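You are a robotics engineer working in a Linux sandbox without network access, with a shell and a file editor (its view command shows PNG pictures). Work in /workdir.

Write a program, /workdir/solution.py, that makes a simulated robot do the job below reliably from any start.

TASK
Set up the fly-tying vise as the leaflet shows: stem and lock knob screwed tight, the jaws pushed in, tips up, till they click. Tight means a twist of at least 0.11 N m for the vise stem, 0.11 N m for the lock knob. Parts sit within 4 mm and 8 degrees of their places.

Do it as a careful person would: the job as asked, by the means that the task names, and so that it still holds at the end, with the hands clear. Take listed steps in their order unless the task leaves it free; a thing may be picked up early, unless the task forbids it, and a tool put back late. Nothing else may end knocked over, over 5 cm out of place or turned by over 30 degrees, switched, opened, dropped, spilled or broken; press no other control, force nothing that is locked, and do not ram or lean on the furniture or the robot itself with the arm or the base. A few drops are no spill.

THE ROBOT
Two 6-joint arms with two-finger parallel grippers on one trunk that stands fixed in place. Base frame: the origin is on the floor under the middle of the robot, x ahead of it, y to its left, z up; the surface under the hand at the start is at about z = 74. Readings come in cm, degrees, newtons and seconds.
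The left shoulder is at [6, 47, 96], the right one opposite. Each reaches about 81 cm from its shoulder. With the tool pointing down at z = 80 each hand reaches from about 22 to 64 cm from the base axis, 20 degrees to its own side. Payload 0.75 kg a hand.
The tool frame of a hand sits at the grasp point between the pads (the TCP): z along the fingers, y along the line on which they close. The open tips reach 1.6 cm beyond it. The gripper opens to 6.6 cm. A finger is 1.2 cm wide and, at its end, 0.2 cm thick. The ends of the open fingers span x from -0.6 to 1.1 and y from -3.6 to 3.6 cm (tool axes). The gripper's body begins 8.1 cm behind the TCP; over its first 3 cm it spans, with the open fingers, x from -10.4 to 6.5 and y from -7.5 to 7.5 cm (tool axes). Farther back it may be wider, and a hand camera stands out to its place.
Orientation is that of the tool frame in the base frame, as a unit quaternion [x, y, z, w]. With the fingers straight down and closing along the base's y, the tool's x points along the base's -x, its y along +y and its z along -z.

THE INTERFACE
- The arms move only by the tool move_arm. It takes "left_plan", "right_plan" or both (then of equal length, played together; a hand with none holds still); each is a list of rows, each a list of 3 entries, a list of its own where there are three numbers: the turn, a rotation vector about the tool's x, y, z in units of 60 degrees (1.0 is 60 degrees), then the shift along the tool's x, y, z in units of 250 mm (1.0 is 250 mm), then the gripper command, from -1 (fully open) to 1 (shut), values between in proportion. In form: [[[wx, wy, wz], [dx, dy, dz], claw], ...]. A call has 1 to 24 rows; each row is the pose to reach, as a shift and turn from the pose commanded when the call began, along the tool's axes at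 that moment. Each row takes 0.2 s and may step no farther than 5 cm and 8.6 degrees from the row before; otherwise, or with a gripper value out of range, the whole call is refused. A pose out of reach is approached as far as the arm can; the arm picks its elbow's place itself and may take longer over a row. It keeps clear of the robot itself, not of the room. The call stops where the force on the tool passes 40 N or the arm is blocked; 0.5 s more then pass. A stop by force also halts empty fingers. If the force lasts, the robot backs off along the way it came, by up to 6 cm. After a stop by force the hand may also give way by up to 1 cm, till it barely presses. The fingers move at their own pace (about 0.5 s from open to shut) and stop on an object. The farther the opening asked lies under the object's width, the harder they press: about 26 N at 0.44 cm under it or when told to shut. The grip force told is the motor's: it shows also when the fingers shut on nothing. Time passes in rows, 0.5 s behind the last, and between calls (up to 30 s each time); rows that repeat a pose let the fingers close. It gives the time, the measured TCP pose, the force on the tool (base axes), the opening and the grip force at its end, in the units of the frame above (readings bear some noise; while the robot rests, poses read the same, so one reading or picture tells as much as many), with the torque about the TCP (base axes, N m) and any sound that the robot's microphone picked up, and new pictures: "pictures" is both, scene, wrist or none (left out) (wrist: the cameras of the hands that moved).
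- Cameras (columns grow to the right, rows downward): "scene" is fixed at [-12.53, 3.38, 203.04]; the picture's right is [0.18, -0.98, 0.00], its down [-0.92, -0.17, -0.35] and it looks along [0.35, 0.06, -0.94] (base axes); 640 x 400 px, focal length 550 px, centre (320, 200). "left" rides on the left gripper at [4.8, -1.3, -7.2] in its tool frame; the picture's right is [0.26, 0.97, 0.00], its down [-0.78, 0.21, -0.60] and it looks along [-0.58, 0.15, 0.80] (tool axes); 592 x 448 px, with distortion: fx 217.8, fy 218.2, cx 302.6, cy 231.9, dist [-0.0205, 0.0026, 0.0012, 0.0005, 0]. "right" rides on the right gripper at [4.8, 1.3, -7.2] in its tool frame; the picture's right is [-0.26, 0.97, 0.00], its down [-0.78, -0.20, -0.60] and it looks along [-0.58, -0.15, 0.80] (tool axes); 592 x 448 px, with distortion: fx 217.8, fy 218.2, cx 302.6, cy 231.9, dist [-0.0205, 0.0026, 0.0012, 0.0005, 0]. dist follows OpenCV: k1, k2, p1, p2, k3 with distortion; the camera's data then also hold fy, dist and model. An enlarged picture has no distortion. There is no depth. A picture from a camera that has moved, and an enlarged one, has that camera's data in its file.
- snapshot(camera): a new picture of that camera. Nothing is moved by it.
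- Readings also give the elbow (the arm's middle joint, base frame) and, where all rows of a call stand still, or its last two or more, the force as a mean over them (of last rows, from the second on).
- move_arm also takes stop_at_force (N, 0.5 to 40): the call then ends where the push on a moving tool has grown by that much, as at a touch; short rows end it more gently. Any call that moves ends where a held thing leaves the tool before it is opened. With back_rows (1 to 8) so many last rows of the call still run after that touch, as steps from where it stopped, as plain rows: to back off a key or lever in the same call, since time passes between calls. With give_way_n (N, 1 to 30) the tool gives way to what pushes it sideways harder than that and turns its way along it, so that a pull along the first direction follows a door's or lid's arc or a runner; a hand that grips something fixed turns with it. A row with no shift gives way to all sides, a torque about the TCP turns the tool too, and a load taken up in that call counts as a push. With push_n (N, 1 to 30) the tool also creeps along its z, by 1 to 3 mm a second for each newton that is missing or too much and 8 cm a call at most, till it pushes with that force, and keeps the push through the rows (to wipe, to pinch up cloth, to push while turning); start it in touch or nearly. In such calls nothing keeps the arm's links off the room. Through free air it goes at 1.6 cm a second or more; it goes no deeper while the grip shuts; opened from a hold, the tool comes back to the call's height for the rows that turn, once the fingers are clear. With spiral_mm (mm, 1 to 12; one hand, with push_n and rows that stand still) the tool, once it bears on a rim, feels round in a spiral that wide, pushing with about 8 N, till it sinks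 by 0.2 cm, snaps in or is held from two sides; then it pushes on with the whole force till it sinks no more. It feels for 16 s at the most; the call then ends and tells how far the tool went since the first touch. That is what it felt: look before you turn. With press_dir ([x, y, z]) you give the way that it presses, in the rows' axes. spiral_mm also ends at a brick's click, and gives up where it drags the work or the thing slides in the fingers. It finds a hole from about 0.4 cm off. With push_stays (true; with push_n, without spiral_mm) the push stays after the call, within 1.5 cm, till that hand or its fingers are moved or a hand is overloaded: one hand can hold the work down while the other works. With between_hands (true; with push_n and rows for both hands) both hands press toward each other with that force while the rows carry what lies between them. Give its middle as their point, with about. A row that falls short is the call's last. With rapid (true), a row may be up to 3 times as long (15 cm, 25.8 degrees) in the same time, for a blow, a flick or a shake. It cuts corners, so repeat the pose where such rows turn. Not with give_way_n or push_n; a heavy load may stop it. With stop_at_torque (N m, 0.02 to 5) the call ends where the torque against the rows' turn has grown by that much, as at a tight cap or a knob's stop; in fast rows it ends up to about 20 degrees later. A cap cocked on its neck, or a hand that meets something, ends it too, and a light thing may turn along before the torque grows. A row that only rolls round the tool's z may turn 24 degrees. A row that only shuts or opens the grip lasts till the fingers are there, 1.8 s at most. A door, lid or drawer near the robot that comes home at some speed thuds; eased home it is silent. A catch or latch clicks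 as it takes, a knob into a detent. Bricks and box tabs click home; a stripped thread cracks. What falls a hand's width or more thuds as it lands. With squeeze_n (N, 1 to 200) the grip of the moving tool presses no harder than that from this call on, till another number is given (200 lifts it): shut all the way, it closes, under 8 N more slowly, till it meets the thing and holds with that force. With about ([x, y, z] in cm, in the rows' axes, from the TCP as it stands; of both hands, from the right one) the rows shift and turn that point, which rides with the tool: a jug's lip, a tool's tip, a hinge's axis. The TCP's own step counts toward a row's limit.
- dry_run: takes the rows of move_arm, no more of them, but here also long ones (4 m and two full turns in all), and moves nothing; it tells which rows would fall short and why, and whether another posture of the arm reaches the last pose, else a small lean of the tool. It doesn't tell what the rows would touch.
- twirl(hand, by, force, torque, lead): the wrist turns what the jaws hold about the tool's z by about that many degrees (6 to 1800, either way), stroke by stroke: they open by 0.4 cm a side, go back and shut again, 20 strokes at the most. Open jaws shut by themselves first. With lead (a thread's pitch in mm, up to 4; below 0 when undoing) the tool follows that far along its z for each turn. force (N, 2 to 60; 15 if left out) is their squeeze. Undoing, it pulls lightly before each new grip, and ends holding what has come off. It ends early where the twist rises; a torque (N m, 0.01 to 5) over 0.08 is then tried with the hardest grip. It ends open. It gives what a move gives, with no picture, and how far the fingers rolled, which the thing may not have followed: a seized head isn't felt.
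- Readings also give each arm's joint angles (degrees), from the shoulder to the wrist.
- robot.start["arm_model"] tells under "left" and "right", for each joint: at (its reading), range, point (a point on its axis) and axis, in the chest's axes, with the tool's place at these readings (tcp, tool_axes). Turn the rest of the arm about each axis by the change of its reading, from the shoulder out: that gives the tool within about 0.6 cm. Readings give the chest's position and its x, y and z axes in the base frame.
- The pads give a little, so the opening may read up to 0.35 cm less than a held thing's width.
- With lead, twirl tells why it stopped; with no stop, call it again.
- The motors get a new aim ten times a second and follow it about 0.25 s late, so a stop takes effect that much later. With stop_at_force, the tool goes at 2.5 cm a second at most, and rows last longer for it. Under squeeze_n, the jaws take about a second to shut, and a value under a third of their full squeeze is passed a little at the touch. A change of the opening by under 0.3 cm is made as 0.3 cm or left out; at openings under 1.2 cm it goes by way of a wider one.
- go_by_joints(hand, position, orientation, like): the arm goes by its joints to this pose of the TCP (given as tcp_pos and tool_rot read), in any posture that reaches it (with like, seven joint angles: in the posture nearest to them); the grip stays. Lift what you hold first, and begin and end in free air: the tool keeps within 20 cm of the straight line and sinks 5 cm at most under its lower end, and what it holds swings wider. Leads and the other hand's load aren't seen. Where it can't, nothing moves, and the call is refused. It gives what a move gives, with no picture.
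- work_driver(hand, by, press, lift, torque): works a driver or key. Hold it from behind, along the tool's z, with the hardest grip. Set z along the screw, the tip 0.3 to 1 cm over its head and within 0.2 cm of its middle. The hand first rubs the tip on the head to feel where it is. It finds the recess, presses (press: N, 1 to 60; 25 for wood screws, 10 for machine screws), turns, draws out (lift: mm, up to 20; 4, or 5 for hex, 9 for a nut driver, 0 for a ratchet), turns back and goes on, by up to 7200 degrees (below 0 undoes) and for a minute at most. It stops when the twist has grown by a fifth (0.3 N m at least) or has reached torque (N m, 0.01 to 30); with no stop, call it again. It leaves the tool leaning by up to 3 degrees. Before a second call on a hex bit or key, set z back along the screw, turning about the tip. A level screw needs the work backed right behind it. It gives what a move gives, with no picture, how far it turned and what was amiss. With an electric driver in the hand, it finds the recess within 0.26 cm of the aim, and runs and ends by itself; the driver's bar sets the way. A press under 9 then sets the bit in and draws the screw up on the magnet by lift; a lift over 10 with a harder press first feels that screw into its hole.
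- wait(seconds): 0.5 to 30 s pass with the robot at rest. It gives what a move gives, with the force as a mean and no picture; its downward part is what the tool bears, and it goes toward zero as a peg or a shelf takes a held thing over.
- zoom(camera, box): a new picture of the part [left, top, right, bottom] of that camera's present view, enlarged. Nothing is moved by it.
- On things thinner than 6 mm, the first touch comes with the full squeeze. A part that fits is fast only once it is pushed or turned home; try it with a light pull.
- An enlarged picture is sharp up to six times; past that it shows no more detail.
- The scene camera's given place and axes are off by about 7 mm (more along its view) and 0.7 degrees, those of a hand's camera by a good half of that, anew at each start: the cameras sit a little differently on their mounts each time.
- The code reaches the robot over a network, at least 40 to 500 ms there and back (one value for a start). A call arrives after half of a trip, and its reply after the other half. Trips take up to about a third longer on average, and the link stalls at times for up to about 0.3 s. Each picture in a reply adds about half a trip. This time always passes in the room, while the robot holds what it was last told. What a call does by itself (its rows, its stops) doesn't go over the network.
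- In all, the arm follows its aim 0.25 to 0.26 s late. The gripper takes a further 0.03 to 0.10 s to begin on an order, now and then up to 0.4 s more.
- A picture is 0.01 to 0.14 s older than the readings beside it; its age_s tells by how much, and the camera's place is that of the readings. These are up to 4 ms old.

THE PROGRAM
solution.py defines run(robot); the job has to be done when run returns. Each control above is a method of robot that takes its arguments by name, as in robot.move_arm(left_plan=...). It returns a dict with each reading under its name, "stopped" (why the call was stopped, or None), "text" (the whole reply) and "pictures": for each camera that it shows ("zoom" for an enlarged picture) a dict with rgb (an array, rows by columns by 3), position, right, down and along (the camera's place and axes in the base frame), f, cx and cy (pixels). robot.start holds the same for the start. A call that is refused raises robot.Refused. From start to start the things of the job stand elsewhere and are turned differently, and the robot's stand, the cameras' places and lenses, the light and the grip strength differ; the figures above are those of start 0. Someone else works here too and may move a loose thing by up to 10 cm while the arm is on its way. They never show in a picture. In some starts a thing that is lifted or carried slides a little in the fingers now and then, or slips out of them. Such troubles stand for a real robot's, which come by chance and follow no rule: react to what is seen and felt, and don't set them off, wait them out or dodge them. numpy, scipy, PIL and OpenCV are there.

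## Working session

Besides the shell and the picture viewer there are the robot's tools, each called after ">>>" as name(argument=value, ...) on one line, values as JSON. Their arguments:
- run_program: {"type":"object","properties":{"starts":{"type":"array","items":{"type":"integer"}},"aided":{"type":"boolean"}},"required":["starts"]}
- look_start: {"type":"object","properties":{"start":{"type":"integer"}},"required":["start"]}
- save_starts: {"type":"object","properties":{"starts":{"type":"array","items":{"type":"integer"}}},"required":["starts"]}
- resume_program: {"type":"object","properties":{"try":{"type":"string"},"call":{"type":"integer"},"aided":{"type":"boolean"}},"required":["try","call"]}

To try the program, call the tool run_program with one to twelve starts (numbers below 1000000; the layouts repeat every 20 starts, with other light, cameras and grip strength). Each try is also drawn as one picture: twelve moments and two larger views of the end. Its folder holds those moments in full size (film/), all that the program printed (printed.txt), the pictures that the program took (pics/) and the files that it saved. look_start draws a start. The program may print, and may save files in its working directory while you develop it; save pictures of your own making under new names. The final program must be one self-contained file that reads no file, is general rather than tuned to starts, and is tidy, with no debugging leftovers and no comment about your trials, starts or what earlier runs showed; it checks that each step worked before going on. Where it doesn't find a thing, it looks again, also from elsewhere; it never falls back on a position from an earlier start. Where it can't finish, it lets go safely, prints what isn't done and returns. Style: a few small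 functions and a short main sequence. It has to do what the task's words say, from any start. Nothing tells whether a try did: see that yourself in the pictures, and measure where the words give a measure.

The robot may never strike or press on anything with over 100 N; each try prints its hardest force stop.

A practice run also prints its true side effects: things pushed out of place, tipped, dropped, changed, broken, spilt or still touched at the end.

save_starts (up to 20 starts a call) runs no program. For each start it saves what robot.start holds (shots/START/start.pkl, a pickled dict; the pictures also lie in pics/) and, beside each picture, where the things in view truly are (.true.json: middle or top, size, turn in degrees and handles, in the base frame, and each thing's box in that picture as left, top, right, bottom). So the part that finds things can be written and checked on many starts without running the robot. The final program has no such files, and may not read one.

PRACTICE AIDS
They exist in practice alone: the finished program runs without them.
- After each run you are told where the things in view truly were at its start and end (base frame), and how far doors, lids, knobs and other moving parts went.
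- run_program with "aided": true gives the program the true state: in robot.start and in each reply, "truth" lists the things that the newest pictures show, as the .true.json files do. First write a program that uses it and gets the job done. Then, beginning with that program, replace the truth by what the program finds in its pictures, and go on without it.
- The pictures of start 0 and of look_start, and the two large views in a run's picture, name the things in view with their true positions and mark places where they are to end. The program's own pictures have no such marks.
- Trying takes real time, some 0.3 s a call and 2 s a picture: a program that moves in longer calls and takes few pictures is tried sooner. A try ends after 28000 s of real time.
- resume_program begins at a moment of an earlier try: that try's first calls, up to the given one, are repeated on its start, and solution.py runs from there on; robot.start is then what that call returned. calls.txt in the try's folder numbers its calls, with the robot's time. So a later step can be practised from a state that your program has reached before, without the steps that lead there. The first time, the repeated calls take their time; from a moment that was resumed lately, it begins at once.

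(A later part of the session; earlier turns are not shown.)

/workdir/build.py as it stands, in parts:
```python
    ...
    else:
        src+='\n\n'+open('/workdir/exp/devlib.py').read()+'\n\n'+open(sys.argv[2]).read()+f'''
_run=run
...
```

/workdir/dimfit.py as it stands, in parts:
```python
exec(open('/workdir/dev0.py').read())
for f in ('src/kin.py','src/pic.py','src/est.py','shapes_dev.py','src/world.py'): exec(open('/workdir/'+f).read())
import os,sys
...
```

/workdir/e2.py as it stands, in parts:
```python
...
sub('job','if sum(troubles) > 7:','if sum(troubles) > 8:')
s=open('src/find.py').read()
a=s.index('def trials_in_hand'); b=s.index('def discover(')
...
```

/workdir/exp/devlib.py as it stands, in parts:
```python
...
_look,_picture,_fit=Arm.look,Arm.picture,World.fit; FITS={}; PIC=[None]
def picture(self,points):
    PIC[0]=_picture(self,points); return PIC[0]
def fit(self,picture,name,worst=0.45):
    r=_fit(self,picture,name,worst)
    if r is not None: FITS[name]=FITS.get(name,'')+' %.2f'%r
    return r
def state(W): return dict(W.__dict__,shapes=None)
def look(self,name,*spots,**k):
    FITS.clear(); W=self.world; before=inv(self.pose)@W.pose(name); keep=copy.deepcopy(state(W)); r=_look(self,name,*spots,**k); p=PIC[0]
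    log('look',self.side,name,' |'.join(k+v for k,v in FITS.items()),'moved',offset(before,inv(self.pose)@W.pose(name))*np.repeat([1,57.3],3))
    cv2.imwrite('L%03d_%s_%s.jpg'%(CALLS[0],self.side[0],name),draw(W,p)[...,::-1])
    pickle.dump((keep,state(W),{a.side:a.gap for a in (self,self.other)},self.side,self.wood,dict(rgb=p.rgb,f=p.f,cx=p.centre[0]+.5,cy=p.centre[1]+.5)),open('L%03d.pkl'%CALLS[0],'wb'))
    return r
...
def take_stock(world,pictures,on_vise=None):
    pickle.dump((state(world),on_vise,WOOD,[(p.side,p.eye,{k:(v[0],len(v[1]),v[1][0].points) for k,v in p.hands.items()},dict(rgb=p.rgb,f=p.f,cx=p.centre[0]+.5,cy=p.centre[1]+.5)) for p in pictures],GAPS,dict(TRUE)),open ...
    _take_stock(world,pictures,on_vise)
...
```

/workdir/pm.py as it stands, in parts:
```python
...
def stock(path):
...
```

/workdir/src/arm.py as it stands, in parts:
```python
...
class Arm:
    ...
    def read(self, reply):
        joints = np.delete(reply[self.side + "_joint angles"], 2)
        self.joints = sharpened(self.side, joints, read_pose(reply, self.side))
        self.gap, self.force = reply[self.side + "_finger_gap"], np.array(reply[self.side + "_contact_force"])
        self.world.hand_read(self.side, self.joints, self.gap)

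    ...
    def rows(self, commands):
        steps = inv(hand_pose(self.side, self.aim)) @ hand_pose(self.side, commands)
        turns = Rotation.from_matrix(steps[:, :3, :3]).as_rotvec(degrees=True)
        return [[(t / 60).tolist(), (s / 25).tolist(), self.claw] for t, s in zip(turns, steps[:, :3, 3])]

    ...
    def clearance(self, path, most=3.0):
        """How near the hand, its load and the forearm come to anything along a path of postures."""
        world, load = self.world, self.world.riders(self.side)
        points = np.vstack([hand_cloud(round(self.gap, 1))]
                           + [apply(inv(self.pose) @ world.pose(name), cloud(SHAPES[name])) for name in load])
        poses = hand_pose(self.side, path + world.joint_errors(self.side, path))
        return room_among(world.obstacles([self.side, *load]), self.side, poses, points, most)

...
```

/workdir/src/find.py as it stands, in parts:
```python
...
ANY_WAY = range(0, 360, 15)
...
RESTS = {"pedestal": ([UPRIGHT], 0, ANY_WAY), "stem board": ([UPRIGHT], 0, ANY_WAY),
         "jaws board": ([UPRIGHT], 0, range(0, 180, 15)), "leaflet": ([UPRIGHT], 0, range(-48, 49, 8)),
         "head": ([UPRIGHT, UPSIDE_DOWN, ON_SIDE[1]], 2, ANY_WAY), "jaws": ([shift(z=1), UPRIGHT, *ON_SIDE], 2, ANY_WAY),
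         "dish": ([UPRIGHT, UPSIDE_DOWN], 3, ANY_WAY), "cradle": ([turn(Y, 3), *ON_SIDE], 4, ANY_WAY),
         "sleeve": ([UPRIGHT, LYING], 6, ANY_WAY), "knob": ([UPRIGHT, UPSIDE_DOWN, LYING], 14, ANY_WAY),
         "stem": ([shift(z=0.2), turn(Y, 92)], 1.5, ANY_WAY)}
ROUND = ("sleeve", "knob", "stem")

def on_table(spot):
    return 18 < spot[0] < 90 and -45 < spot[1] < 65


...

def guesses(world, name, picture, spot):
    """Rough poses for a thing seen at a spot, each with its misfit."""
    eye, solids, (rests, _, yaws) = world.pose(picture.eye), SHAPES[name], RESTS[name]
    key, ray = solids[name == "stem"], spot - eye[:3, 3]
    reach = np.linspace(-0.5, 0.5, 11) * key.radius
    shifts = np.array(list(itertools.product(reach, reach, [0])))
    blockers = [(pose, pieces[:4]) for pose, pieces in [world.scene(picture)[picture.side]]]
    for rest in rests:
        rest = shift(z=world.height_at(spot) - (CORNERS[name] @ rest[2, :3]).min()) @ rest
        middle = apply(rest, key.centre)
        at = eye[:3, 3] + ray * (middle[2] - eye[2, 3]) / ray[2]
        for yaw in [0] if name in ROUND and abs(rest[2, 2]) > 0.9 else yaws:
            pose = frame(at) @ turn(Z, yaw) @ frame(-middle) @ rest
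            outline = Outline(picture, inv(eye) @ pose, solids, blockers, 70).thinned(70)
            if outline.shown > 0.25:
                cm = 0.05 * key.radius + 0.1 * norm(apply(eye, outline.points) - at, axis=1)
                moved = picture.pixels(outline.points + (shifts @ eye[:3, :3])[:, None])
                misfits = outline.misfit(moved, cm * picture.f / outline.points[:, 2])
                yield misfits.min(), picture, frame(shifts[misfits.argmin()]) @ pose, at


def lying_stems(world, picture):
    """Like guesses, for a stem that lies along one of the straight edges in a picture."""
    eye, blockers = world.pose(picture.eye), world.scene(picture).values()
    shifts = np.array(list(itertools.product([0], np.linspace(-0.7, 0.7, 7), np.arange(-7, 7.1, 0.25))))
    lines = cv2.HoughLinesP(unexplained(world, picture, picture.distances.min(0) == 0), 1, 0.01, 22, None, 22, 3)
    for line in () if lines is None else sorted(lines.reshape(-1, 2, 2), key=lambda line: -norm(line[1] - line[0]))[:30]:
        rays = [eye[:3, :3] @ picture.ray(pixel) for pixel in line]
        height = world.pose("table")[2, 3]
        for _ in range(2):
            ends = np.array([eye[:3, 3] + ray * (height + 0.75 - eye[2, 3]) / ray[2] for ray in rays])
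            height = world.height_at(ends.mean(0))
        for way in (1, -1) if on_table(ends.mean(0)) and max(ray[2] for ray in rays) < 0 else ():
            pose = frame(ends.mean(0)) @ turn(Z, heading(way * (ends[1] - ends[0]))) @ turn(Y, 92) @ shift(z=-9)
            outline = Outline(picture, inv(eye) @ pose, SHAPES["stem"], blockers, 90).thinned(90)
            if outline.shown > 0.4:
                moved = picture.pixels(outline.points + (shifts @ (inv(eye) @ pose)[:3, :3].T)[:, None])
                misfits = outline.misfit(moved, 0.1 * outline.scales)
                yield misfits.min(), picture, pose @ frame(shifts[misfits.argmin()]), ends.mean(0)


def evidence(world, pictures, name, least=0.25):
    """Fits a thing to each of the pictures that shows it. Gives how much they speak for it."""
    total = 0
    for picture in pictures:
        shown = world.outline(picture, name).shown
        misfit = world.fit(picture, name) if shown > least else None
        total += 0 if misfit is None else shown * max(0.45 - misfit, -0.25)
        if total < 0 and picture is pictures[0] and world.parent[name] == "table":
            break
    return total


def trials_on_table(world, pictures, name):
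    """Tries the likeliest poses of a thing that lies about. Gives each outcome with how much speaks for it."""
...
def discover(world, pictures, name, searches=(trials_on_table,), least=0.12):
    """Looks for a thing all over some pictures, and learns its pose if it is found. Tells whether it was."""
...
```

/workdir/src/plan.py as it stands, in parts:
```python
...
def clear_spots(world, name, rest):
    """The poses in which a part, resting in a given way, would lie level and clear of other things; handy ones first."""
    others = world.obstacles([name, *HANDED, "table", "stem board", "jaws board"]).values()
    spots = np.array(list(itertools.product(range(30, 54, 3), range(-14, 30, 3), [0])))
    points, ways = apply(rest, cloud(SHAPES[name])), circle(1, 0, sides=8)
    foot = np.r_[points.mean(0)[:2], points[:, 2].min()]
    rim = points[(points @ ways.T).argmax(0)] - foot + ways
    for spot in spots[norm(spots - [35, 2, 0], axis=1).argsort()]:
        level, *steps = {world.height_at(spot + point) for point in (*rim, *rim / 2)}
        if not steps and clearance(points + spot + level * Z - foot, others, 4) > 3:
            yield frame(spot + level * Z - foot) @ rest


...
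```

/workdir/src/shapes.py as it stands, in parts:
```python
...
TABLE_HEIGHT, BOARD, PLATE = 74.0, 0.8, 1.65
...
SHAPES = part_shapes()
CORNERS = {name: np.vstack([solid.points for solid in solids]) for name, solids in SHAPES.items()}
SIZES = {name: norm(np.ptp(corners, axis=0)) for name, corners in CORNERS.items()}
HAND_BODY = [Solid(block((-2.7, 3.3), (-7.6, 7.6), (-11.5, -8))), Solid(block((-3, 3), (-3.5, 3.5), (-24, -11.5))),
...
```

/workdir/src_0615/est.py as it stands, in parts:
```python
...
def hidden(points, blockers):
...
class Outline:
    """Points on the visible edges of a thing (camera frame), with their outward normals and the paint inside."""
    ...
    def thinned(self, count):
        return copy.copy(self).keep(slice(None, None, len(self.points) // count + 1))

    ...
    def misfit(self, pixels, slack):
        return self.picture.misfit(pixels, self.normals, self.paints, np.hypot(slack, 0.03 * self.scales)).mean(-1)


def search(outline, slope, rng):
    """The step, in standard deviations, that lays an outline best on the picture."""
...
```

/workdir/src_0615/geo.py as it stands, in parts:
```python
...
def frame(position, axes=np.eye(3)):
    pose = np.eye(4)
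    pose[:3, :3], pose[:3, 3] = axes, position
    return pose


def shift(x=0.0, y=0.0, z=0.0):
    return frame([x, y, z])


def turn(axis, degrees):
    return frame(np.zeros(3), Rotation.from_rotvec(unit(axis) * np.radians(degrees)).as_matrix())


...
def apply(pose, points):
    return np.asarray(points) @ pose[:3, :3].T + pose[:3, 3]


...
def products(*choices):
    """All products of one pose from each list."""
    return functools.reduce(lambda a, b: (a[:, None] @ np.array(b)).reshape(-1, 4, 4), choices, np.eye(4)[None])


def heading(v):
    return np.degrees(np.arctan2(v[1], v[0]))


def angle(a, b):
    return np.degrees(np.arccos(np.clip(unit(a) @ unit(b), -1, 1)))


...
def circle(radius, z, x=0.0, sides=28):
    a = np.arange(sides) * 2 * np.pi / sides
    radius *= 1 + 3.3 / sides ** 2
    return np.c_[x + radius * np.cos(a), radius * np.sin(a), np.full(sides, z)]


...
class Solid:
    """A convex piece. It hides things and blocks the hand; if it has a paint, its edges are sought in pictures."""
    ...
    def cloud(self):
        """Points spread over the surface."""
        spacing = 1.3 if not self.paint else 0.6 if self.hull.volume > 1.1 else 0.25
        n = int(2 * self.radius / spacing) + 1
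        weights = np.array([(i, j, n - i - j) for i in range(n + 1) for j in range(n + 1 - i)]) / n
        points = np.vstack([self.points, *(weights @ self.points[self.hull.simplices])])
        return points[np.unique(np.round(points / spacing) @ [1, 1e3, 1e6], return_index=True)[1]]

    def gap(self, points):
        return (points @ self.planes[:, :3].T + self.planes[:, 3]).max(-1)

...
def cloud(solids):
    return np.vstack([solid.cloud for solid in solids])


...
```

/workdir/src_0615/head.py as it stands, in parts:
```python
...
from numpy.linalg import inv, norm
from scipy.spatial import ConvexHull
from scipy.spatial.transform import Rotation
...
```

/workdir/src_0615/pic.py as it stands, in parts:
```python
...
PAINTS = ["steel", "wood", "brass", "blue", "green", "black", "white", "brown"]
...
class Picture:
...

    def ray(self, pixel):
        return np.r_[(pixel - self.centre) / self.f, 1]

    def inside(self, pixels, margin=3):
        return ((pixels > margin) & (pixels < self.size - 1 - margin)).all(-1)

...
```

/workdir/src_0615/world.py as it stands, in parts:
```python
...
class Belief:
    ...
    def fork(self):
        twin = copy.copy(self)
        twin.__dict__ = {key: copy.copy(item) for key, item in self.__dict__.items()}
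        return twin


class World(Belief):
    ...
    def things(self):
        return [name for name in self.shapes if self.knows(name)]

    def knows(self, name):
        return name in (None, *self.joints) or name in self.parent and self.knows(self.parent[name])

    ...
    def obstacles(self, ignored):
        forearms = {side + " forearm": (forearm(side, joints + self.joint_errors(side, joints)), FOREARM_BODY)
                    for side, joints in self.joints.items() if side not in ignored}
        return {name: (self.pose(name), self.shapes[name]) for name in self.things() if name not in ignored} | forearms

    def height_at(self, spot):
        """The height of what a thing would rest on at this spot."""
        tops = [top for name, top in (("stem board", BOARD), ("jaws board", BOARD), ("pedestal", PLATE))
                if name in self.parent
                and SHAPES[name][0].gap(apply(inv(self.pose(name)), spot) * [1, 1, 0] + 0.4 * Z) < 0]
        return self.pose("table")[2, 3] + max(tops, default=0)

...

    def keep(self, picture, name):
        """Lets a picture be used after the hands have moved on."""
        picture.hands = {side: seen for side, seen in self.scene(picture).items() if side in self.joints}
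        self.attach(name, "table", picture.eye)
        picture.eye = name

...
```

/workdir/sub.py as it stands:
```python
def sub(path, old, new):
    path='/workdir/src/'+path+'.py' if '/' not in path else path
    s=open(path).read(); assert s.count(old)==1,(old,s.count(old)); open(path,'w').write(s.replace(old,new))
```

View /workdir/s1.jpg

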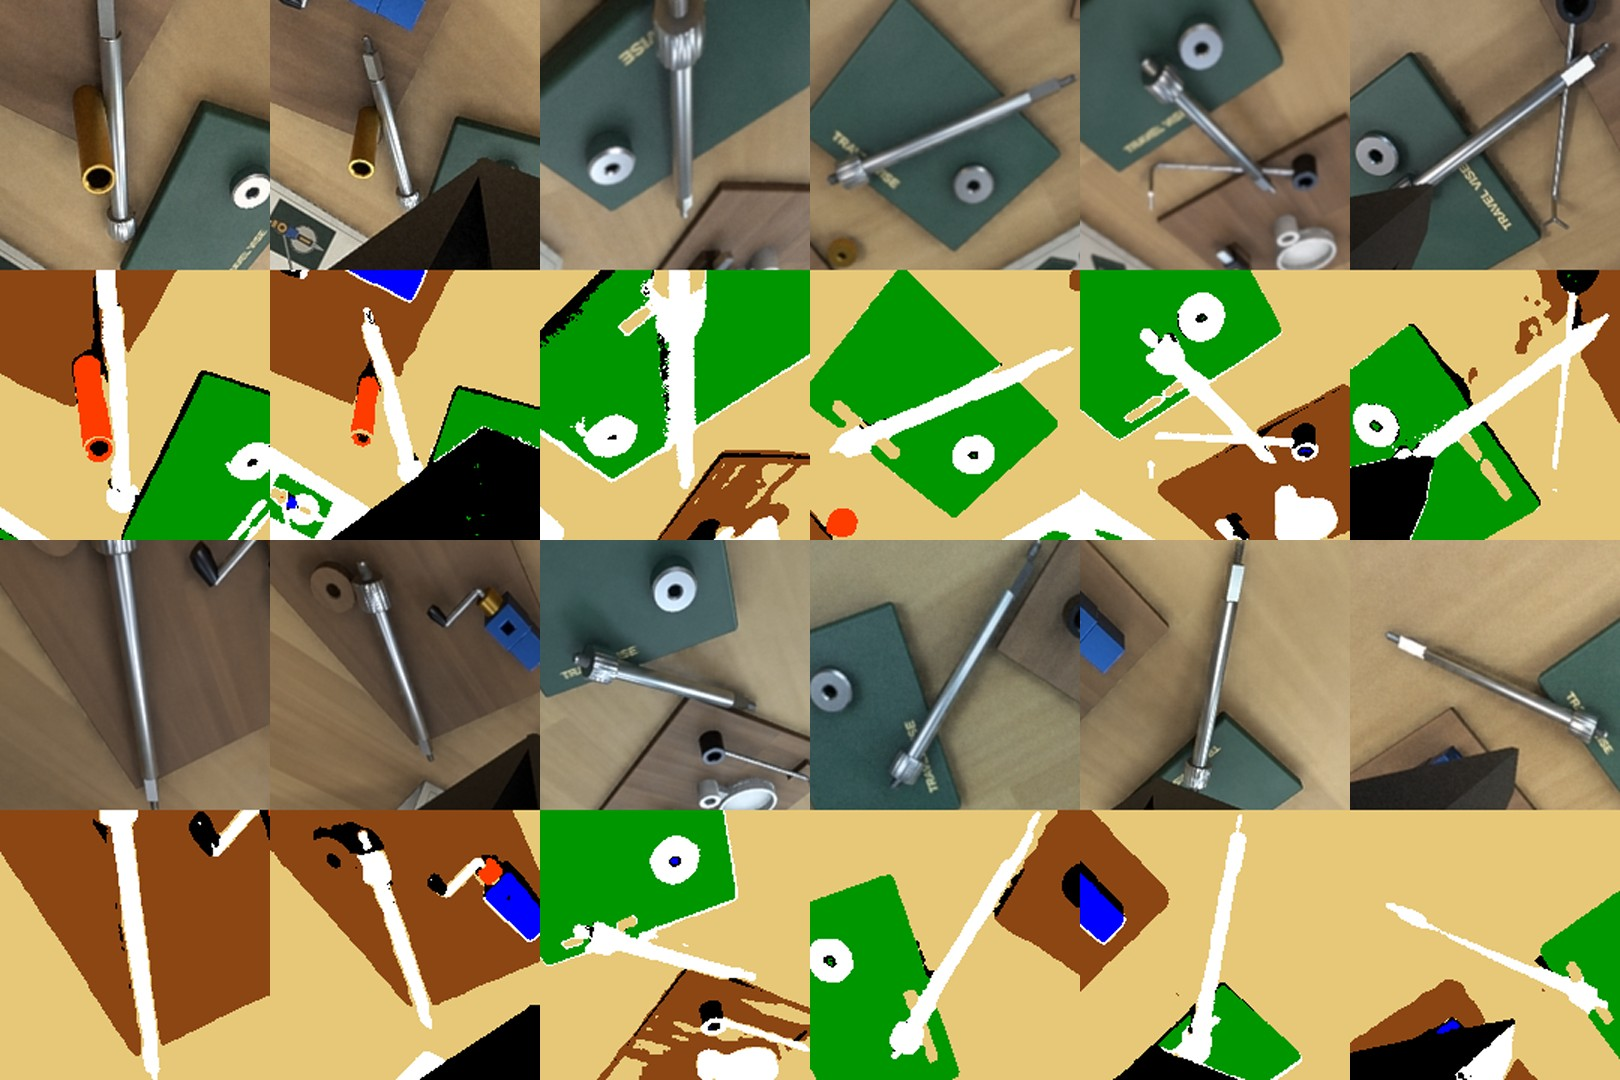

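```bash
cd /workdir; cat > e3.py <<'E'
from sub import sub
s=open('src/find.py').read()
a=s.index('def on_table'); b=s.index('def guesses(')
sub('find',s[a:b],'''def patches(world, picture, paint):
    """The pixels of each patch of a paint that known things don't explain."""
    mask = np.uint8(picture.paints == PAINTS.index(paint))
    for pose, pieces in world.scene(picture).values():
        for piece in pieces:
            seen = apply(pose, piece.points)
            if piece.paint not in {None, "brown", "green"} - {paint} and seen[:, 2].min() > 1:
                rim = cv2.convexHull(picture.pixels(seen).astype(np.int32))
                cv2.polylines(cv2.fillConvexPoly(mask, rim, 0), [rim], True, 0, 5)
    labels = cv2.connectedComponents(cv2.morphologyEx(mask, cv2.MORPH_OPEN, np.ones((3, 3))))[1]
    return [np.c_[columns, rows] for rows, columns in ndimage.value_indices(labels, ignore_value=0).values()]


def on_level(eye, picture, pixels, height):
    """Where the rays through some pixels meet a level."""
    rays = np.c_[(pixels - picture.centre) / picture.f, np.ones(len(pixels))] @ eye[:3, :3].T
    return eye[:3, 3] + rays * (height - eye[2, 3]) / np.minimum(rays[:, 2:], -0.01)


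def in_work_area(spot):
    return 18 < spot[0] < 90 and -45 < spot[1] < 65


def blobs(world, picture, name):
    """Patches that may be a thing: how badly sized each is, and where it lies."""
    solid, eye = SHAPES[name][name == "stem"], world.pose(picture.eye)
    for pixels in patches(world, picture, solid.paint.replace("steel", "white")):
        spot = on_level(eye, picture, pixels.mean(0)[None], world.pose("table")[2, 3] + solid.centre[2])[0]
        seen = apply(inv(eye), spot)
        share = len(pixels) * seen[2] ** 3 / norm(seen) / picture.f ** 2 / (solid.hull.area / 4)
        if in_work_area(spot) and 0.12 < share < 4:
            yield abs(np.log(share)) + 0.5 * (not picture.inside(pixels, 0).all()) + seen[2] / 60, picture, spot


''')
s=open('src/find.py').read()
a=s.index('def lying_stems'); b=s.index('def evidence(')
sub('find',s[a:b],'''def propped(world, middle, yaw):
    """How a stem lies lowest on what is under it, with its middle over a spot."""
    poses = products([frame(middle) @ turn(Z, yaw)], [turn(Y, tilt) for tilt in range(76, 105, 2)], [shift(z=-7)])
    lifts = [(world.height_at(points) - points[:, 2]).max() for points in [apply(p, cloud(SHAPES["stem"])) for p in poses]]
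    return shift(z=min(lifts)) @ poses[np.argmin(lifts)]


def lying_stems(world, picture):
    """Like guesses, for a stem that lies along a long white patch."""
    eye, blockers = world.pose(picture.eye), world.scene(picture).values()
    shifts = np.array(list(itertools.product([0], np.linspace(-0.6, 0.6, 7), np.arange(-7, 7.1, 0.25))))
    for pixels, way in itertools.product(patches(world, picture, "white"), (1, -1)):
        height = world.pose("table")[2, 3] + 1.5
        for _ in range(2):
            points = on_level(eye, picture, pixels, height)
            spreads, axes = np.linalg.eigh(np.cov(points[:, :2].T))
            if not (in_work_area(points.mean(0)) and spreads[0] < 0.7 and 1.5 < spreads[1] < 50):
                break
            pose = propped(world, points.mean(0), heading(way * axes[:, 1]))
            height = apply(pose, 7 * Z)[2]
        else:
            outline = Outline(picture, inv(eye) @ pose, WHITE_STEM, blockers, 90).thinned(90)
            if outline.shown > 0.3:
                moved = picture.pixels(outline.points + (shifts @ (inv(eye) @ pose)[:3, :3].T)[:, None])
                misfits = outline.misfit(moved, 0.15 * outline.scales)
                yield misfits.min(), picture, pose @ frame(shifts[misfits.argmin()]), apply(pose, 7 * Z)


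''')
sub('find','''    for rest in rests:
        rest = shift(z=world.height_at''','''    for rest in rests[:1] if name == "stem" else rests:
        rest = shift(z=world.height_at''')
sub('find','''"stem": ([shift(z=0.2), turn(Y, 92)], 1.5, ANY_WAY)''','''"stem": ([shift(z=0.2), turn(Y, 92)], 2, ANY_WAY)''')
sub('head','from scipy.spatial import ConvexHull','from scipy import ndimage\nfrom scipy.spatial import ConvexHull')
sub('pic','''    def ray(self, pixel):
        return np.r_[(pixel - self.centre) / self.f, 1]

''','')
sub('shapes','SIZES = {','''# Lying down, the stem mirrors the ceiling.
WHITE_STEM = [Solid(solid.points, "white", False) for solid in SHAPES["stem"]]
SIZES = {''')
s=open('src/world.py').read()
a=s.index('    def height_at'); b=s.index('    def keep(')
sub('world',s[a:b],'''    def height_at(self, spots):
        """The height of what a thing would rest on at a spot, or at each of some."""
        tops = [top * (SHAPES[name][0].gap(apply(inv(self.pose(name)), spots) * [1, 1, 0] + 0.4 * Z) < 0)
                for name, top in (("stem board", BOARD), ("jaws board", BOARD), ("pedestal", PLATE)) if name in self.parent]
        return self.pose("table")[2, 3] + functools.reduce(np.maximum, tops, np.zeros(np.shape(spots)[:-1]))

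    def scene(self, picture, value=None):
        """All things as that camera sees them."""
        eye, lying = inv(self.pose(picture.eye, value)), self.knows("stem") and abs(self.pose("stem")[2, 2]) < 0.4
        shapes = self.shapes | {"stem": WHITE_STEM} if lying else self.shapes
        return {name: (eye @ self.pose(name, value), shapes[name]) for name in self.things()} | picture.hands

''')
sub('plan','''level, *steps = {world.height_at(spot + point) for point in (*rim, *rim / 2)}''','''level, *steps = set(world.height_at(spot + np.vstack([rim, rim / 2])))''')
s=open('exp/devlib.py').read()
s=s.replace('''def look(self,name,*spots,**k):
''','''def look(self,*spots,**k):
    if not spots: return _look(self,**k)
    name,*spots=spots
''')
open('exp/devlib.py','w').write(s)
E
python3 e3.py; cat > t_d.py <<'E'
exec(open('/workdir/pm.py').read())
def log(*a): print('  ',a[1:3])
name=sys.argv[1]
for f in sys.argv[2:]:
    W,P,on,T=stock(f); t=time.time()
    r=discover(W,P,name); pe=W.pose('pedestal'); off=apply(pe,[4,0,1.4])-T['pedestal'][0]
    p=W.pose(name) if r else None
    print(f,len(P),r,r and (apply(p,(CORNERS[name].max(0)+CORNERS[name].min(0))/2)-off-T[name][0],round(heading(p[:3,2])),round(angle(p[:3,2],Z))),T[name],'%.1fs'%(time.time()-t),flush=True)
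E
export OMP_NUM_THREADS=1 OPENBLAS_NUM_THREADS=1; cd runs; F="043_start54/S060.pkl 043_start54/S080.pkl 043_start54/S100.pkl 043_start55/S173.pkl 043_start55/S193.pkl 043_start56/S085.pkl 043_start56/S105.pkl 043_start58/S073.pkl 043_start58/S093.pkl 043_start59/S041.pkl 043_start59/S061.pkl 043_start64/S043.pkl 043_start64/S063.pkl 043_start65/S074.pkl 043_start65/S094.pkl"; cd ..; timeout 500 python3 t_d.py stem $(for f in $F; do echo runs/$f; done); python3 -c "import scipy; print(scipy.__version__)"
```

```text
   ('stem', [0.3, -0.21, -0.3, -0.24, -0.19, -0.24])
runs/043_start54/S060.pkl 3 True (array([0.12, 0.18, 0.03]), -132, 88) ([48.6, 1.8, 75.4], -41.0, 88) 1.4s
   ('stem', [0.88, 0.22, 0.51, -0.07, 0.0, -0.35])
runs/043_start54/S080.pkl 9 True (array([ 0.01,  0.15, -0.05]), -131, 88) ([48.6, 1.8, 75.4], -41.0, 88) 2.5s
   ('stem', [0.53, 0.8, 0.58, -0.04, -0.21, -0.03])
runs/043_start54/S100.pkl 9 True (array([ 0.14,  0.  , -0.06]), -131, 87) ([48.6, 1.8, 75.4], -41.0, 88) 2.2s
   ('stem', [-0.16, -0.13, -0.02, -0.02, -0.21, -0.0])
runs/043_start55/S173.pkl 9 False False ([24.3, -28.9, 74.8], -155.0, 92) 1.1s
   ('stem', [0.44, 0.04, 0.23, -0.25, -0.06, -0.23])
runs/043_start55/S193.pkl 9 True (array([34.1 , 53.59,  0.1 ]), -101, 88) ([24.3, -28.9, 74.8], -155.0, 92) 1.8s
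   ('stem', [-0.01, -0.03, -0.02, -0.03, -0.25, 0.11])
runs/043_start56/S085.pkl 3 False False ([44.6, 12.9, 76.4], -5.0, 93) 0.9s
   ('stem', [0.69, -0.73, -0.31, -0.0, -0.02, -0.19])
runs/043_start56/S105.pkl 9 True (array([ 0.29,  0.05, -0.18]), 84, 93) ([44.6, 12.9, 76.4], -5.0, 93) 2.4s
   ('stem', [0.5, -0.19, -0.04, -0.24, -0.05, -0.24])
runs/043_start58/S073.pkl 3 True (array([ 0.07,  0.02, -0.22]), 95, 93) ([40.2, 9.5, 76.3], 19.0, 93) 1.1s
   ('stem', [0.02, 0.61, -0.1, -0.08, -0.25, -0.18])
runs/043_start58/S093.pkl 9 True (array([ 0.14,  0.19, -0.55]), 95, 93) ([40.2, 9.5, 76.3], 19.0, 93) 1.7s
   ('stem', [-0.06, 0.19, -0.1, 0.0, -0.23, -0.07])
runs/043_start59/S041.pkl 3 True (array([ 0.34, -0.04, -0.26]), 50, 92) ([47.9, -4.5, 75.6], -28.0, 92) 1.1s
   ('stem', [-0.01, -0.43, 0.03, -0.07, 0.13, -0.01])
runs/043_start59/S061.pkl 9 True (array([ 0.46, -0.06, -0.09]), 50, 92) ([47.9, -4.5, 75.6], -28.0, 92) 2.1s
   ('stem', [0.02, -0.05, -0.0, -0.16, -0.25, -0.25])
runs/043_start64/S043.pkl 3 False False ([40.4, 13.1, 75.7], -140.0, 99) 1.3s
   ('stem', [0.03, -0.03, 0.12, -0.11, -0.03, -0.04])
runs/043_start64/S063.pkl 9 False False ([40.4, 13.1, 75.7], -140.0, 99) 2.3s
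   ('stem', [0.0, -0.22, 0.1, 0.2, -0.19, -0.04])
runs/043_start65/S074.pkl 3 True (array([ 0.01, -0.45, -0.56]), -142, 100) ([36.5, 4.4, 75.7], 126.0, 99) 0.8s
   ('stem', [0.86, -0.04, -0.01, 0.12, 0.27, -0.65])
runs/043_start65/S094.pkl 9 True (array([0.04, 0.2 , 0.02]), -142, 99) ([36.5, 4.4, 75.7], 126.0, 99) 2.3s
1.16.1
```

```bash
cd /workdir; cat > t_e.py <<'E'
exec(open('/workdir/pm.py').read())
def draw(W,pic,n):
    im=cv2.resize(pic.rgb,None,fx=2,fy=2,interpolation=cv2.INTER_CUBIC); px=W.outline(pic,n).pixels
    for u in px: cv2.circle(im,tuple(int(x) for x in np.round((u+0.5)*2-0.5)),1,(255,0,0),-1)
    c=np.clip(px.mean(0)*2,150,pic.size*2-150).astype(int)
    return im[c[1]-150:c[1]+150,c[0]-150:c[0]+150]
name=sys.argv[1]; rows=[]
for f in sys.argv[2:]:
    W,P,on,T=stock(f); W.parent.pop(name,None)
    tr=trials_on_table(W,P,name); s,B=max(tr,key=lambda t:t[0]); ims=[]
    print(f,round(s,2),[(round(B.outline(p,name).shown,2),round(B.fork().fit(p,name) or 9,2)) for p in P])
    for p in sorted(P,key=lambda p:-B.outline(p,name).shown)[:5]:
        if B.outline(p,name).shown>0: ims.append(draw(B,p,name))
    rows.append(np.hstack(ims+[ims[0]*0]*(5-len(ims))))
Image.fromarray(np.vstack(rows)).save('s1.jpg',quality=90)
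E
export OMP_NUM_THREADS=1 OPENBLAS_NUM_THREADS=1; timeout 300 python3 t_e.py stem runs/043_start64/S063.pkl runs/043_start59/S061.pkl runs/043_start55/S193.pkl
```

```text
runs/043_start64/S063.pkl 0.12 [(1.0, np.float64(0.32)), (0.65, np.float64(0.37)), (0.0, 9), (0.05, 9), (0.0, 9), (0.4, np.float64(0.29)), (1.0, np.float64(0.44)), (1.0, np.float64(0.49)), (1.0, np.float64(0.39))]
runs/043_start59/S061.pkl 0.13 [(0.78, np.float64(0.37)), (0.79, np.float64(0.51)), (0.0, 9), (0.0, 9), (0.22, np.float64(0.39)), (1.0, np.float64(0.33)), (0.69, np.float64(0.46)), (1.0, np.float64(0.43)), (0.03, 9)]
runs/043_start55/S193.pkl 0.44 [(0.62, np.float64(0.3)), (0.63, np.float64(0.42)), (0.66, np.float64(0.38)), (0.29, np.float64(0.22)), (0.0, 9), (0.0, 9), (0.02, 9), (0.0, 9), (0.68, np.float64(0.43))]
```

View /workdir/s1.jpg

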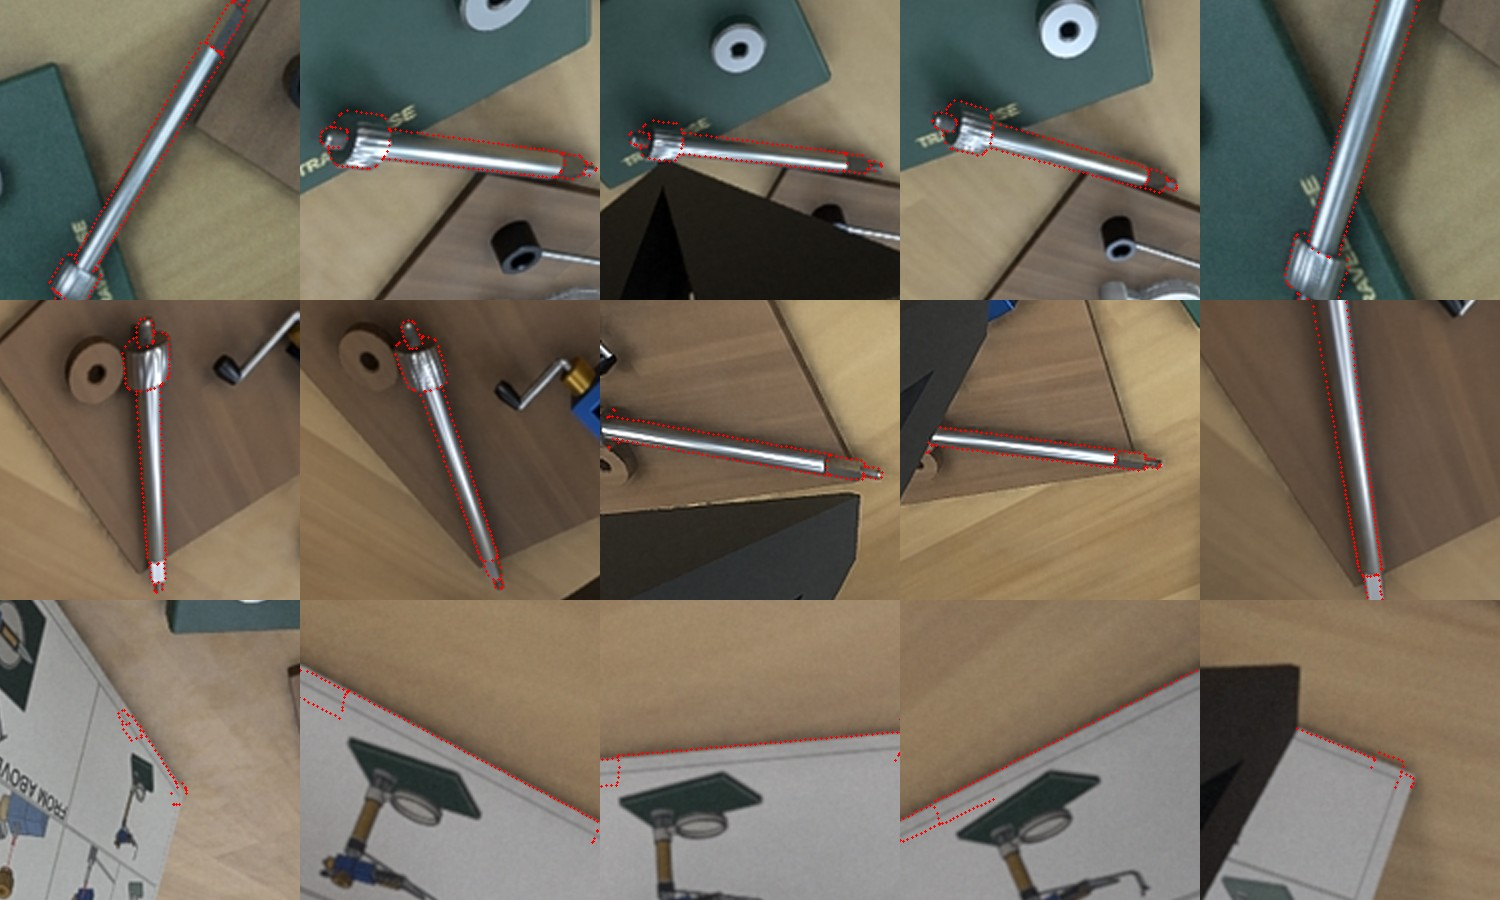

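```bash
cd /workdir; cat > e4.py <<'E'
from sub import sub
sub('shapes','''# Lying down, the stem mirrors the ceiling.
WHITE_STEM = [Solid(solid.points, "white", False) for solid in SHAPES["stem"]]''','''# Lying down, the stem mirrors the ceiling in the middle and its surroundings at the sides.
WHITE_STEM = [Solid(solid.points * [slim, slim, 1], "white", False)
              for solid, slim in zip(SHAPES["stem"], (0.78, 0.86, 0.9, 1, 1))]''')
sub('find','''            trials.append((support * (0.8 if pose[2, 2] < -0.5 else 1) - afloat / 2, trial))''','''            cutting = clearance(apply(trial.pose(name), cloud(SHAPES[name])), leaflet) < -0.12
            trials.append((support * (0.8 if pose[2, 2] < -0.5 else 1) - afloat / 2 - cutting / 2, trial))''')
sub('find','''    for _, picture, pose, pivot in rough[:14]:''','''    leaflet = [thing for other, thing in world.obstacles([]).items() if other == "leaflet"]
    for _, picture, pose, pivot in rough[:14]:''')
E
python3 e4.py; export OMP_NUM_THREADS=1 OPENBLAS_NUM_THREADS=1; F="043_start54/S060.pkl 043_start54/S080.pkl 043_start54/S100.pkl 043_start55/S173.pkl 043_start55/S193.pkl 043_start55/S215.pkl 043_start55/S235.pkl 043_start55/S255.pkl 043_start56/S085.pkl 043_start56/S105.pkl 043_start58/S073.pkl 043_start58/S093.pkl 043_start59/S041.pkl 043_start59/S061.pkl 043_start64/S043.pkl 043_start64/S063.pkl 043_start65/S074.pkl 043_start65/S094.pkl"; timeout 500 python3 t_d.py stem $(for f in $F; do echo runs/$f; done) | paste - - | cut -c1-200;  timeout 500 python3 t_d.py stem runs/043*/S018.pkl | paste - - | cut -c1-200
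```

```text
   ('stem', [0.5, 0.07, -0.05, -0.24, 0.29, 0.12])	runs/043_start54/S060.pkl 3 True (array([ 0.09,  0.18, -0.04]), -133, 87) ([48.6, 1.8, 75.4], -41.0, 88) 1.5s
   ('stem', [1.24, 0.4, 0.4, 0.2, -0.4, -0.08])	runs/043_start54/S080.pkl 9 True (array([ 0.08,  0.05, -0.07]), -131, 88) ([48.6, 1.8, 75.4], -41.0, 88) 2.2s
   ('stem', [-0.07, 1.28, 0.31, 0.19, 0.32, -0.04])	runs/043_start54/S100.pkl 9 True (array([ 0.18, -0.  , -0.04]), -131, 88) ([48.6, 1.8, 75.4], -41.0, 88) 3.0s
   ('stem', [-0.17, -0.01, -0.09, -0.22, -0.53, -0.24])	runs/043_start55/S173.pkl 9 False False ([24.3, -28.9, 74.8], -155.0, 92) 1.4s
   ('stem', [0.13, 0.09, 0.09, 0.1, 0.0, -0.75])	runs/043_start55/S193.pkl 9 True (array([33.38, 48.93, -0.3 ]), -100, 91) ([24.3, -28.9, 74.8], -155.0, 92) 2.5s
   ('stem', [-0.58, -0.07, -0.52, -0.49, -0.19, 0.0])	runs/043_start55/S215.pkl 9 False False ([24.3, -28.9, 74.8], -155.0, 92) 1.4s
   ('stem', [-0.04, -0.56, -0.03, -0.23, -0.62, -0.22])	runs/043_start55/S235.pkl 9 False False ([24.3, -28.9, 74.8], -155.0, 92) 1.4s
   ('stem', [-0.57, 0.09, 0.12, -0.21, -0.07, -0.03])	runs/043_start55/S255.pkl 9 True (array([33.97, 53.17, -0.13]), 81, 89) ([24.3, -28.9, 74.8], -155.0, 92) 1.9s
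   ('stem', [0.24, 0.23, -0.03, -0.11, -0.03, 0.31])	runs/043_start56/S085.pkl 3 True (array([ 0.28,  0.06, -0.05]), 85, 92) ([44.6, 12.9, 76.4], -5.0, 93) 1.4s
   ('stem', [0.82, 0.24, 0.26, -0.14, 0.32, 0.11])	runs/043_start56/S105.pkl 9 True (array([ 0.25, -0.13,  0.02]), 84, 93) ([44.6, 12.9, 76.4], -5.0, 93) 3.0s
   ('stem', [0.47, 0.33, -0.19, -0.05, 0.14, -0.24])	runs/043_start58/S073.pkl 3 True (array([ 0.12,  0.04, -0.24]), 95, 94) ([40.2, 9.5, 76.3], 19.0, 93) 1.3s
   ('stem', [1.04, 0.31, -0.25, -0.03, 0.21, -0.25])	runs/043_start58/S093.pkl 9 True (array([ 0.1 , -0.09, -0.12]), 95, 94) ([40.2, 9.5, 76.3], 19.0, 93) 1.7s
   ('stem', [-0.01, 0.35, 0.08, 0.01, -0.23, 0.0])	runs/043_start59/S041.pkl 3 True (array([ 0.11,  0.03, -0.09]), 50, 93) ([47.9, -4.5, 75.6], -28.0, 92) 1.2s
   ('stem', [-0.05, -0.06, 0.8, -0.02, 0.01, -0.51])	runs/043_start59/S061.pkl 9 True (array([ 0.45, -0.11, -0.18]), 50, 92) ([47.9, -4.5, 75.6], -28.0, 92) 2.3s
   ('stem', [0.58, 0.2, 0.15, -0.25, -0.25, -0.16])	runs/043_start64/S043.pkl 3 True (array([ 0.33,  0.  , -0.13]), 118, 99) ([40.4, 13.1, 75.7], -140.0, 99) 1.2s
   ('stem', [0.59, -0.17, -0.02, -0.01, -0.11, -0.54])	runs/043_start64/S063.pkl 9 True (array([-0.16,  0.13,  0.04]), 118, 97) ([40.4, 13.1, 75.7], -140.0, 99) 2.1s
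   ('stem', [0.17, 0.0, -0.22, -0.17, 0.26, 0.08])	runs/043_start65/S074.pkl 3 True (array([ 0.07, -0.31, -0.36]), -142, 101) ([36.5, 4.4, 75.7], 126.0, 99) 0.8s
   ('stem', [0.69, 0.24, -0.01, 0.34, -0.2, -0.1])	runs/043_start65/S094.pkl 9 True (array([-0.01,  0.24, -0.09]), -142, 101) ([36.5, 4.4, 75.7], 126.0, 99) 1.8s
   ('stem', [-0.12, -0.08, -0.06, -0.06, -0.25, -0.0])	Traceback (most recent call last):
  File "/workdir/t_d.py", line 6, in <module>
    r=discover(W,P,name); pe=W.pose('pedestal'); off=apply(pe,[4,0,1.4])-T['pedestal'][0]
                             ~~~~~~^^^^^^^^^^^^
  File "<string>", line 599, in pose
KeyError: 'pedestal'
```

```bash
cd /workdir; python3 - <<'E'
from sub import sub
sub('find','leaflet) < -0.12','leaflet) < 0.2')
sub('find','cutting / 2, trial','cutting / 3, trial')
E
cat > t_g.py <<'E'
exec(open('/workdir/pm.py').read())
rows=[]
for f in sys.argv[1:]:
    W,P,on,T=stock(f); xs,ys=np.meshgrid(np.arange(20,70,2.5),np.arange(62,-45,-2.5)); pts=np.c_[xs.ravel(),ys.ravel(),np.full(xs.size,75.)]; n=np.zeros(len(pts),int)
    for p in P:
        seen=apply(inv(W.pose(p.eye)),pts); ok=p.inside(p.pixels(seen),15)&(seen[:,2]>5)&(norm(seen,axis=1)<50)
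        ok[ok]&=~hidden(seen[ok],list(p.hands.values())); n+=ok
    rows.append([''.join(str(min(v,9)) if v else '.' for v in r) for r in n.reshape(xs.shape).T[::-1]])
for r in zip(*rows): print('   '.join(r))
E
export OMP_NUM_THREADS=1 OPENBLAS_NUM_THREADS=1; python3 t_g.py runs/043_start58/S093.pkl runs/043_start58/S113.pkl runs/043_start58/S134.pkl
cat > t_h.py <<'E'
exec(open('/workdir/pm.py').read())
out=[]
def log(*a): out.append('%s %s'%(a[1],max(a[2],default=None)))
for f in sys.argv[1:]:
    W,P,on,T=stock(f); t=time.time(); out.clear()
    take_stock(W,P,on); off=apply(W.pose('pedestal'),[4,0,1.4])-T['pedestal'][0]
    bad=[n for n in RESTS if not W.knows(n) or n in T and norm(apply(W.pose(n),(CORNERS[n].max(0)+CORNERS[n].min(0))/2)-off-T[n][0])>1.5+2*(n=='leaflet')]
    print(f[5:],', '.join(out),'BAD',bad,'%.1fs'%(time.time()-t),flush=True)
E
timeout 500 python3 t_h.py runs/043*/S018.pkl
```

```text
111111122332221112212222221111221111111111.   1...1112222211111122211111221111111111.....   .112221111333344443334322222222222221112221
111222222333333322222332222222333222222111.   111.1112222211111122221111221111211111.....   .222222111333344444344422434444433332122222
112222222343333332332333443444333322222221.   11111223223222222222222212354322222211.....   1122222211233444444444434444444433332332222
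112222222443333332333334554444433322222222.   11111223344223334222223322555332222221.....   1122222222233444444444444445444443332322222
1112222224433333343233356555444343222222221   21111223344443334222344333555432222221.....   1122222222233444434444334455555544333322222
1112222224433334444333466666644343222222221   221112234444443342234445445555322222221....   1112222222223444344443333466655443343322222
2111222223433444543334566666664433222222211   22211223444444343333446654555433222222.....   1111222222223443344434445566665554333322222
2222222223334444543335666666554333322222111   222222234444434433344666666544322222211....   1111111122223344554344555556766553333322222
2222222223333445533335666665553333322221111   222222224444334333444666666544322222111....   1111111111112333334556555666665443333321111
1222222223333335433355566556543333322111111   222222233443334333446666666544322221111....   1111111111111122323354555665444443332211111
1122222223333334234455555565433333311111111   22222223332333433335666666664332221111.....   1111111111111112233434444555344422222211111
1111111112222223223555555454433332111111111   22222223333334443336666666553322211111.....   1111111111111111234333344434443322221111111
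111111111122222323345666554533332111111111.   1111111122222234434666666444332211111......   ..11111111111111144333333334444322111111111
11111111111222222223445554434422111111111..   1111111112222233444556545443322111111......   .....11111111111122333333333333321111111111
111111111111122222233333444332211111111....   111111111122223333455433443332111111.......   .........111111121122333322223321111111....
11111111111111.2222333333433221111111......   11111111111222333334444433232111111........   .............11111112232222221211111.......
1111111111.....11223333332322111111........   11111111111122122223333442221111111........   ................1111.1112221..11...........
111111...........12333332112111111.........   .111111111111122222333343331111111.........   ......................11.1.................
11.................13333111.1111...........   .....1111111..22222333343321111111.........   ...........................................
...................1112111.................   .........111..1222233443221111111..........   ...........................................
043_start54/S018.pkl pedestal 2.44, stem board 1.28, jaws board 1.96, leaflet 1.21, head 1.09, jaws 0.36, dish 1.26, cradle 0.99, sleeve 1.56, knob 1.32, stem 0.58 BAD [] 23.4s
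043_start55/S018.pkl pedestal 2.13, stem board 0.5, jaws board 1.07, leaflet 1.34, head 0.82, jaws 0.73, dish 1.0, cradle 0.27, sleeve 0.52, knob 0.27, stem 0.39 BAD [] 16.8s
043_start56/S018.pkl pedestal 2.09, stem board 1.18, jaws board 1.63, leaflet 1.22, head 0.77, jaws 0.38, dish 1.21, cradle 0.67, sleeve 0.57, knob 2.28, stem 0.35 BAD [] 22.4s
043_start57/S018.pkl pedestal 1.33, stem board 0.95, jaws board 1.14, leaflet 1.63, head 0.77, jaws 0.66, dish 1.01, cradle 0.43, sleeve 1.15, knob 1.24, stem 0.53 BAD [] 20.4s
043_start58/S018.pkl pedestal 1.87, stem board 0.54, jaws board 1.55, leaflet 1.08, head 0.43, jaws 0.76, dish 1.68, cradle 1.02, sleeve 0.86, knob 0.3, stem 0.25 BAD ['stem'] 18.9s
043_start59/S018.pkl pedestal 2.06, stem board 1.06, jaws board 1.65, leaflet 1.65, head 1.11, jaws 1.18, dish 1.51, cradle 0.47, sleeve 0.43, knob 0.51, stem 0.5 BAD [] 22.1s
043_start64/S018.pkl pedestal 2.3, stem board 0.88, jaws board 1.65, leaflet 0.72, head 0.82, jaws 0.96, dish 1.74, cradle 0.82, sleeve 1.57, knob 0.3, stem 0.23 BAD [] 19.9s
043_start65/S018.pkl pedestal 2.52, stem board 0.93, jaws board 1.73, leaflet 1.35, head 1.04, jaws 0.52, dish 1.62, cradle 1.06, sleeve 1.65, knob 0.8, stem 0.53 BAD [] 19.9s
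```

```bash
cd /workdir; for s in 56 58 65; do grep -E "^\[(18|38|58) " runs/043_start$s/log.txt | grep -v look | cut -c1-150 | awk '{print}' | grep -E "discover" | python3 -c "
import sys,re
for l in sys.stdin:
    m=re.search(r'\[(\d+) .*discover (.*?) \[(.*?)\]',l); print(m[1],m[2],max([float(x) for x in m[3].split(',')] if m[3] else [-9]),end='; ')
print()"; done; export OMP_NUM_THREADS=1 OPENBLAS_NUM_THREADS=1; cat > t_i.py <<'E'
exec(open('/workdir/pm.py').read())
W,P,on,T=stock(sys.argv[1]); 
def log(*a): print(*a) if a[1]==sys.argv[2] else 0
take_stock(W,P,on); print(T[sys.argv[2]], apply(W.pose('pedestal'),[4,0,1.4])-T['pedestal'][0])
E
python3 t_i.py runs/043_start58/S018.pkl stem; sed -n '/CHECKPOINT stem_1/,/DROP/p' runs/043_start56/log.txt | cut -c1-200 | head -20
```

```text
18 pedestal 2.09; 18 stem board 1.18; 18 jaws board 1.63; 18 leaflet 1.22; 18 head 0.77; 18 jaws 0.38; 18 dish 1.22; 18 cradle 0.59; 18 sleeve -0.08; 18 knob 2.31; 18 stem 0.37; 38 sleeve -0.07; 58 sleeve -0.12; 
18 pedestal 1.87; 18 stem board 0.65; 18 jaws board 1.56; 18 leaflet 1.1; 18 head 0.52; 18 jaws 0.75; 18 dish 1.59; 18 cradle 1.01; 18 sleeve 0.87; 18 knob 0.29; 18 stem 0.2; 
18 pedestal 2.52; 18 stem board 0.85; 18 jaws board 1.75; 18 leaflet 1.35; 18 head 0.97; 18 jaws 0.51; 18 dish 1.58; 18 cradle 1.02; 18 sleeve 1.71; 18 knob 0.88; 18 stem 0.52; 
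discover stem [0.09, 0.21, 0.03, 0.25, -0.18, -0.33] ('table', array([  75.72,  -12.93,   74.49,  126.61,    0.86, -126.29])) 
([50.1, -24.9, 83.8], -92.0, 0) [ 0.15  0.4  -0.01]
[58 110s] CHECKPOINT stem_1
[60 116s] look right stem stem 0.22 0.23 moved [-0.37 -0.16  0.09  1.   -0.22  0.64]
[60 116s] square [(0.45, 3), (0.45, 43), (0.55, -27), (0.3, -1), (0.24, 1), (0.27, 2), (0.42, 41)] {'stem': ([47.9, -15.2, 83.8], -89.0, 0)}
[60 116s] plan stem right 1.71 [-0.28  0.16  8.93] tilt 58
[64 125s] look right stem stem 0.27 0.28 |stem board 0.19 moved [ 0.09  0.01 -0.07 -0.06  0.19 -0.08]
[66 128s] look right stem stem 0.28 0.27 |stem board 0.23 moved [-0.02  0.02  0.02 -0.1  -0.16  0.03]
[68 131s] grip stem 1.12 [7.46 0.02 4.85]
[70 133s] look right stem stem 0.22 0.22 |stem board -0.06 moved [-0.04  0.05 -0.01 -0.08  0.02  0.43]
[70 133s] CHECKPOINT stem_2
[71 137s] DROP stem [40.8   2.03 84.64]
[319 621s] CHECKPOINT stem_11
[321 632s] look right stem stem 0.64 moved [-0.02  0.07  0.08 -0.03 -0.04 -0.01]
[321 632s] square [(0.45, 7), (0.37, 7), (0.25, 6), (0.25, 5), (0.32, -17), (0.39, 11), (0.29, 8)] {'stem': ([44.6, 12.9, 76.4], -5.0, 93)}
[321 632s] TROUBLE there is no way to take the stem
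[329 664s] discover jaws [-0.14, 0.03, -0.02, -0.01, -0.02, -0.1] ('table', array([ 42.63,  28.87,  75.55, -83.74, -43.44,  44.42])) {'jaws': ([45.4, 32.8, 77.2], 37.0, 90)}
[329 664s] discover dish [-0.03, 0.03, -0.04, -0.06, -0.03, -0.04] ('table', array([43.26, 33.02, 75.11, -0.23,  2.94, 96.65])) {'dish': ([41.6, 38.3, 75.8], -125.0, 0)}
[329 664s] discover stem [-0.03, -0.07, -0.25, 0.07, -0.08, 0.11, -0.6] ('table', array([ 43.32,   4.18,  76.84, -67.86,  73.03,  62.22])) {'stem': ([44.6, 12.9, 76.4], -5.0, 93)}
[349 697s] discover stem [0.04, -0.25, -0.15, -0.1, -0.41, -0.37, -0.98] ('table', array([ 59.97,   1.29,  74.83, -75.95,  66.84,  73.52])) {'stem': ([44.6, 12.9, 76.4], -5.0, 93)}
[369 734s] discover stem [0.12, 0.07, 0.27, 0.0, 0.23, -0.14, -0.96] ('table', array([ 61.05, -12.48,  74.71, -74.69,  66.76,  73.77])) {'stem': ([44.6, 12.9, 76.4], -5.0, 93)}
[369 734s] CHECKPOINT stem_13
```

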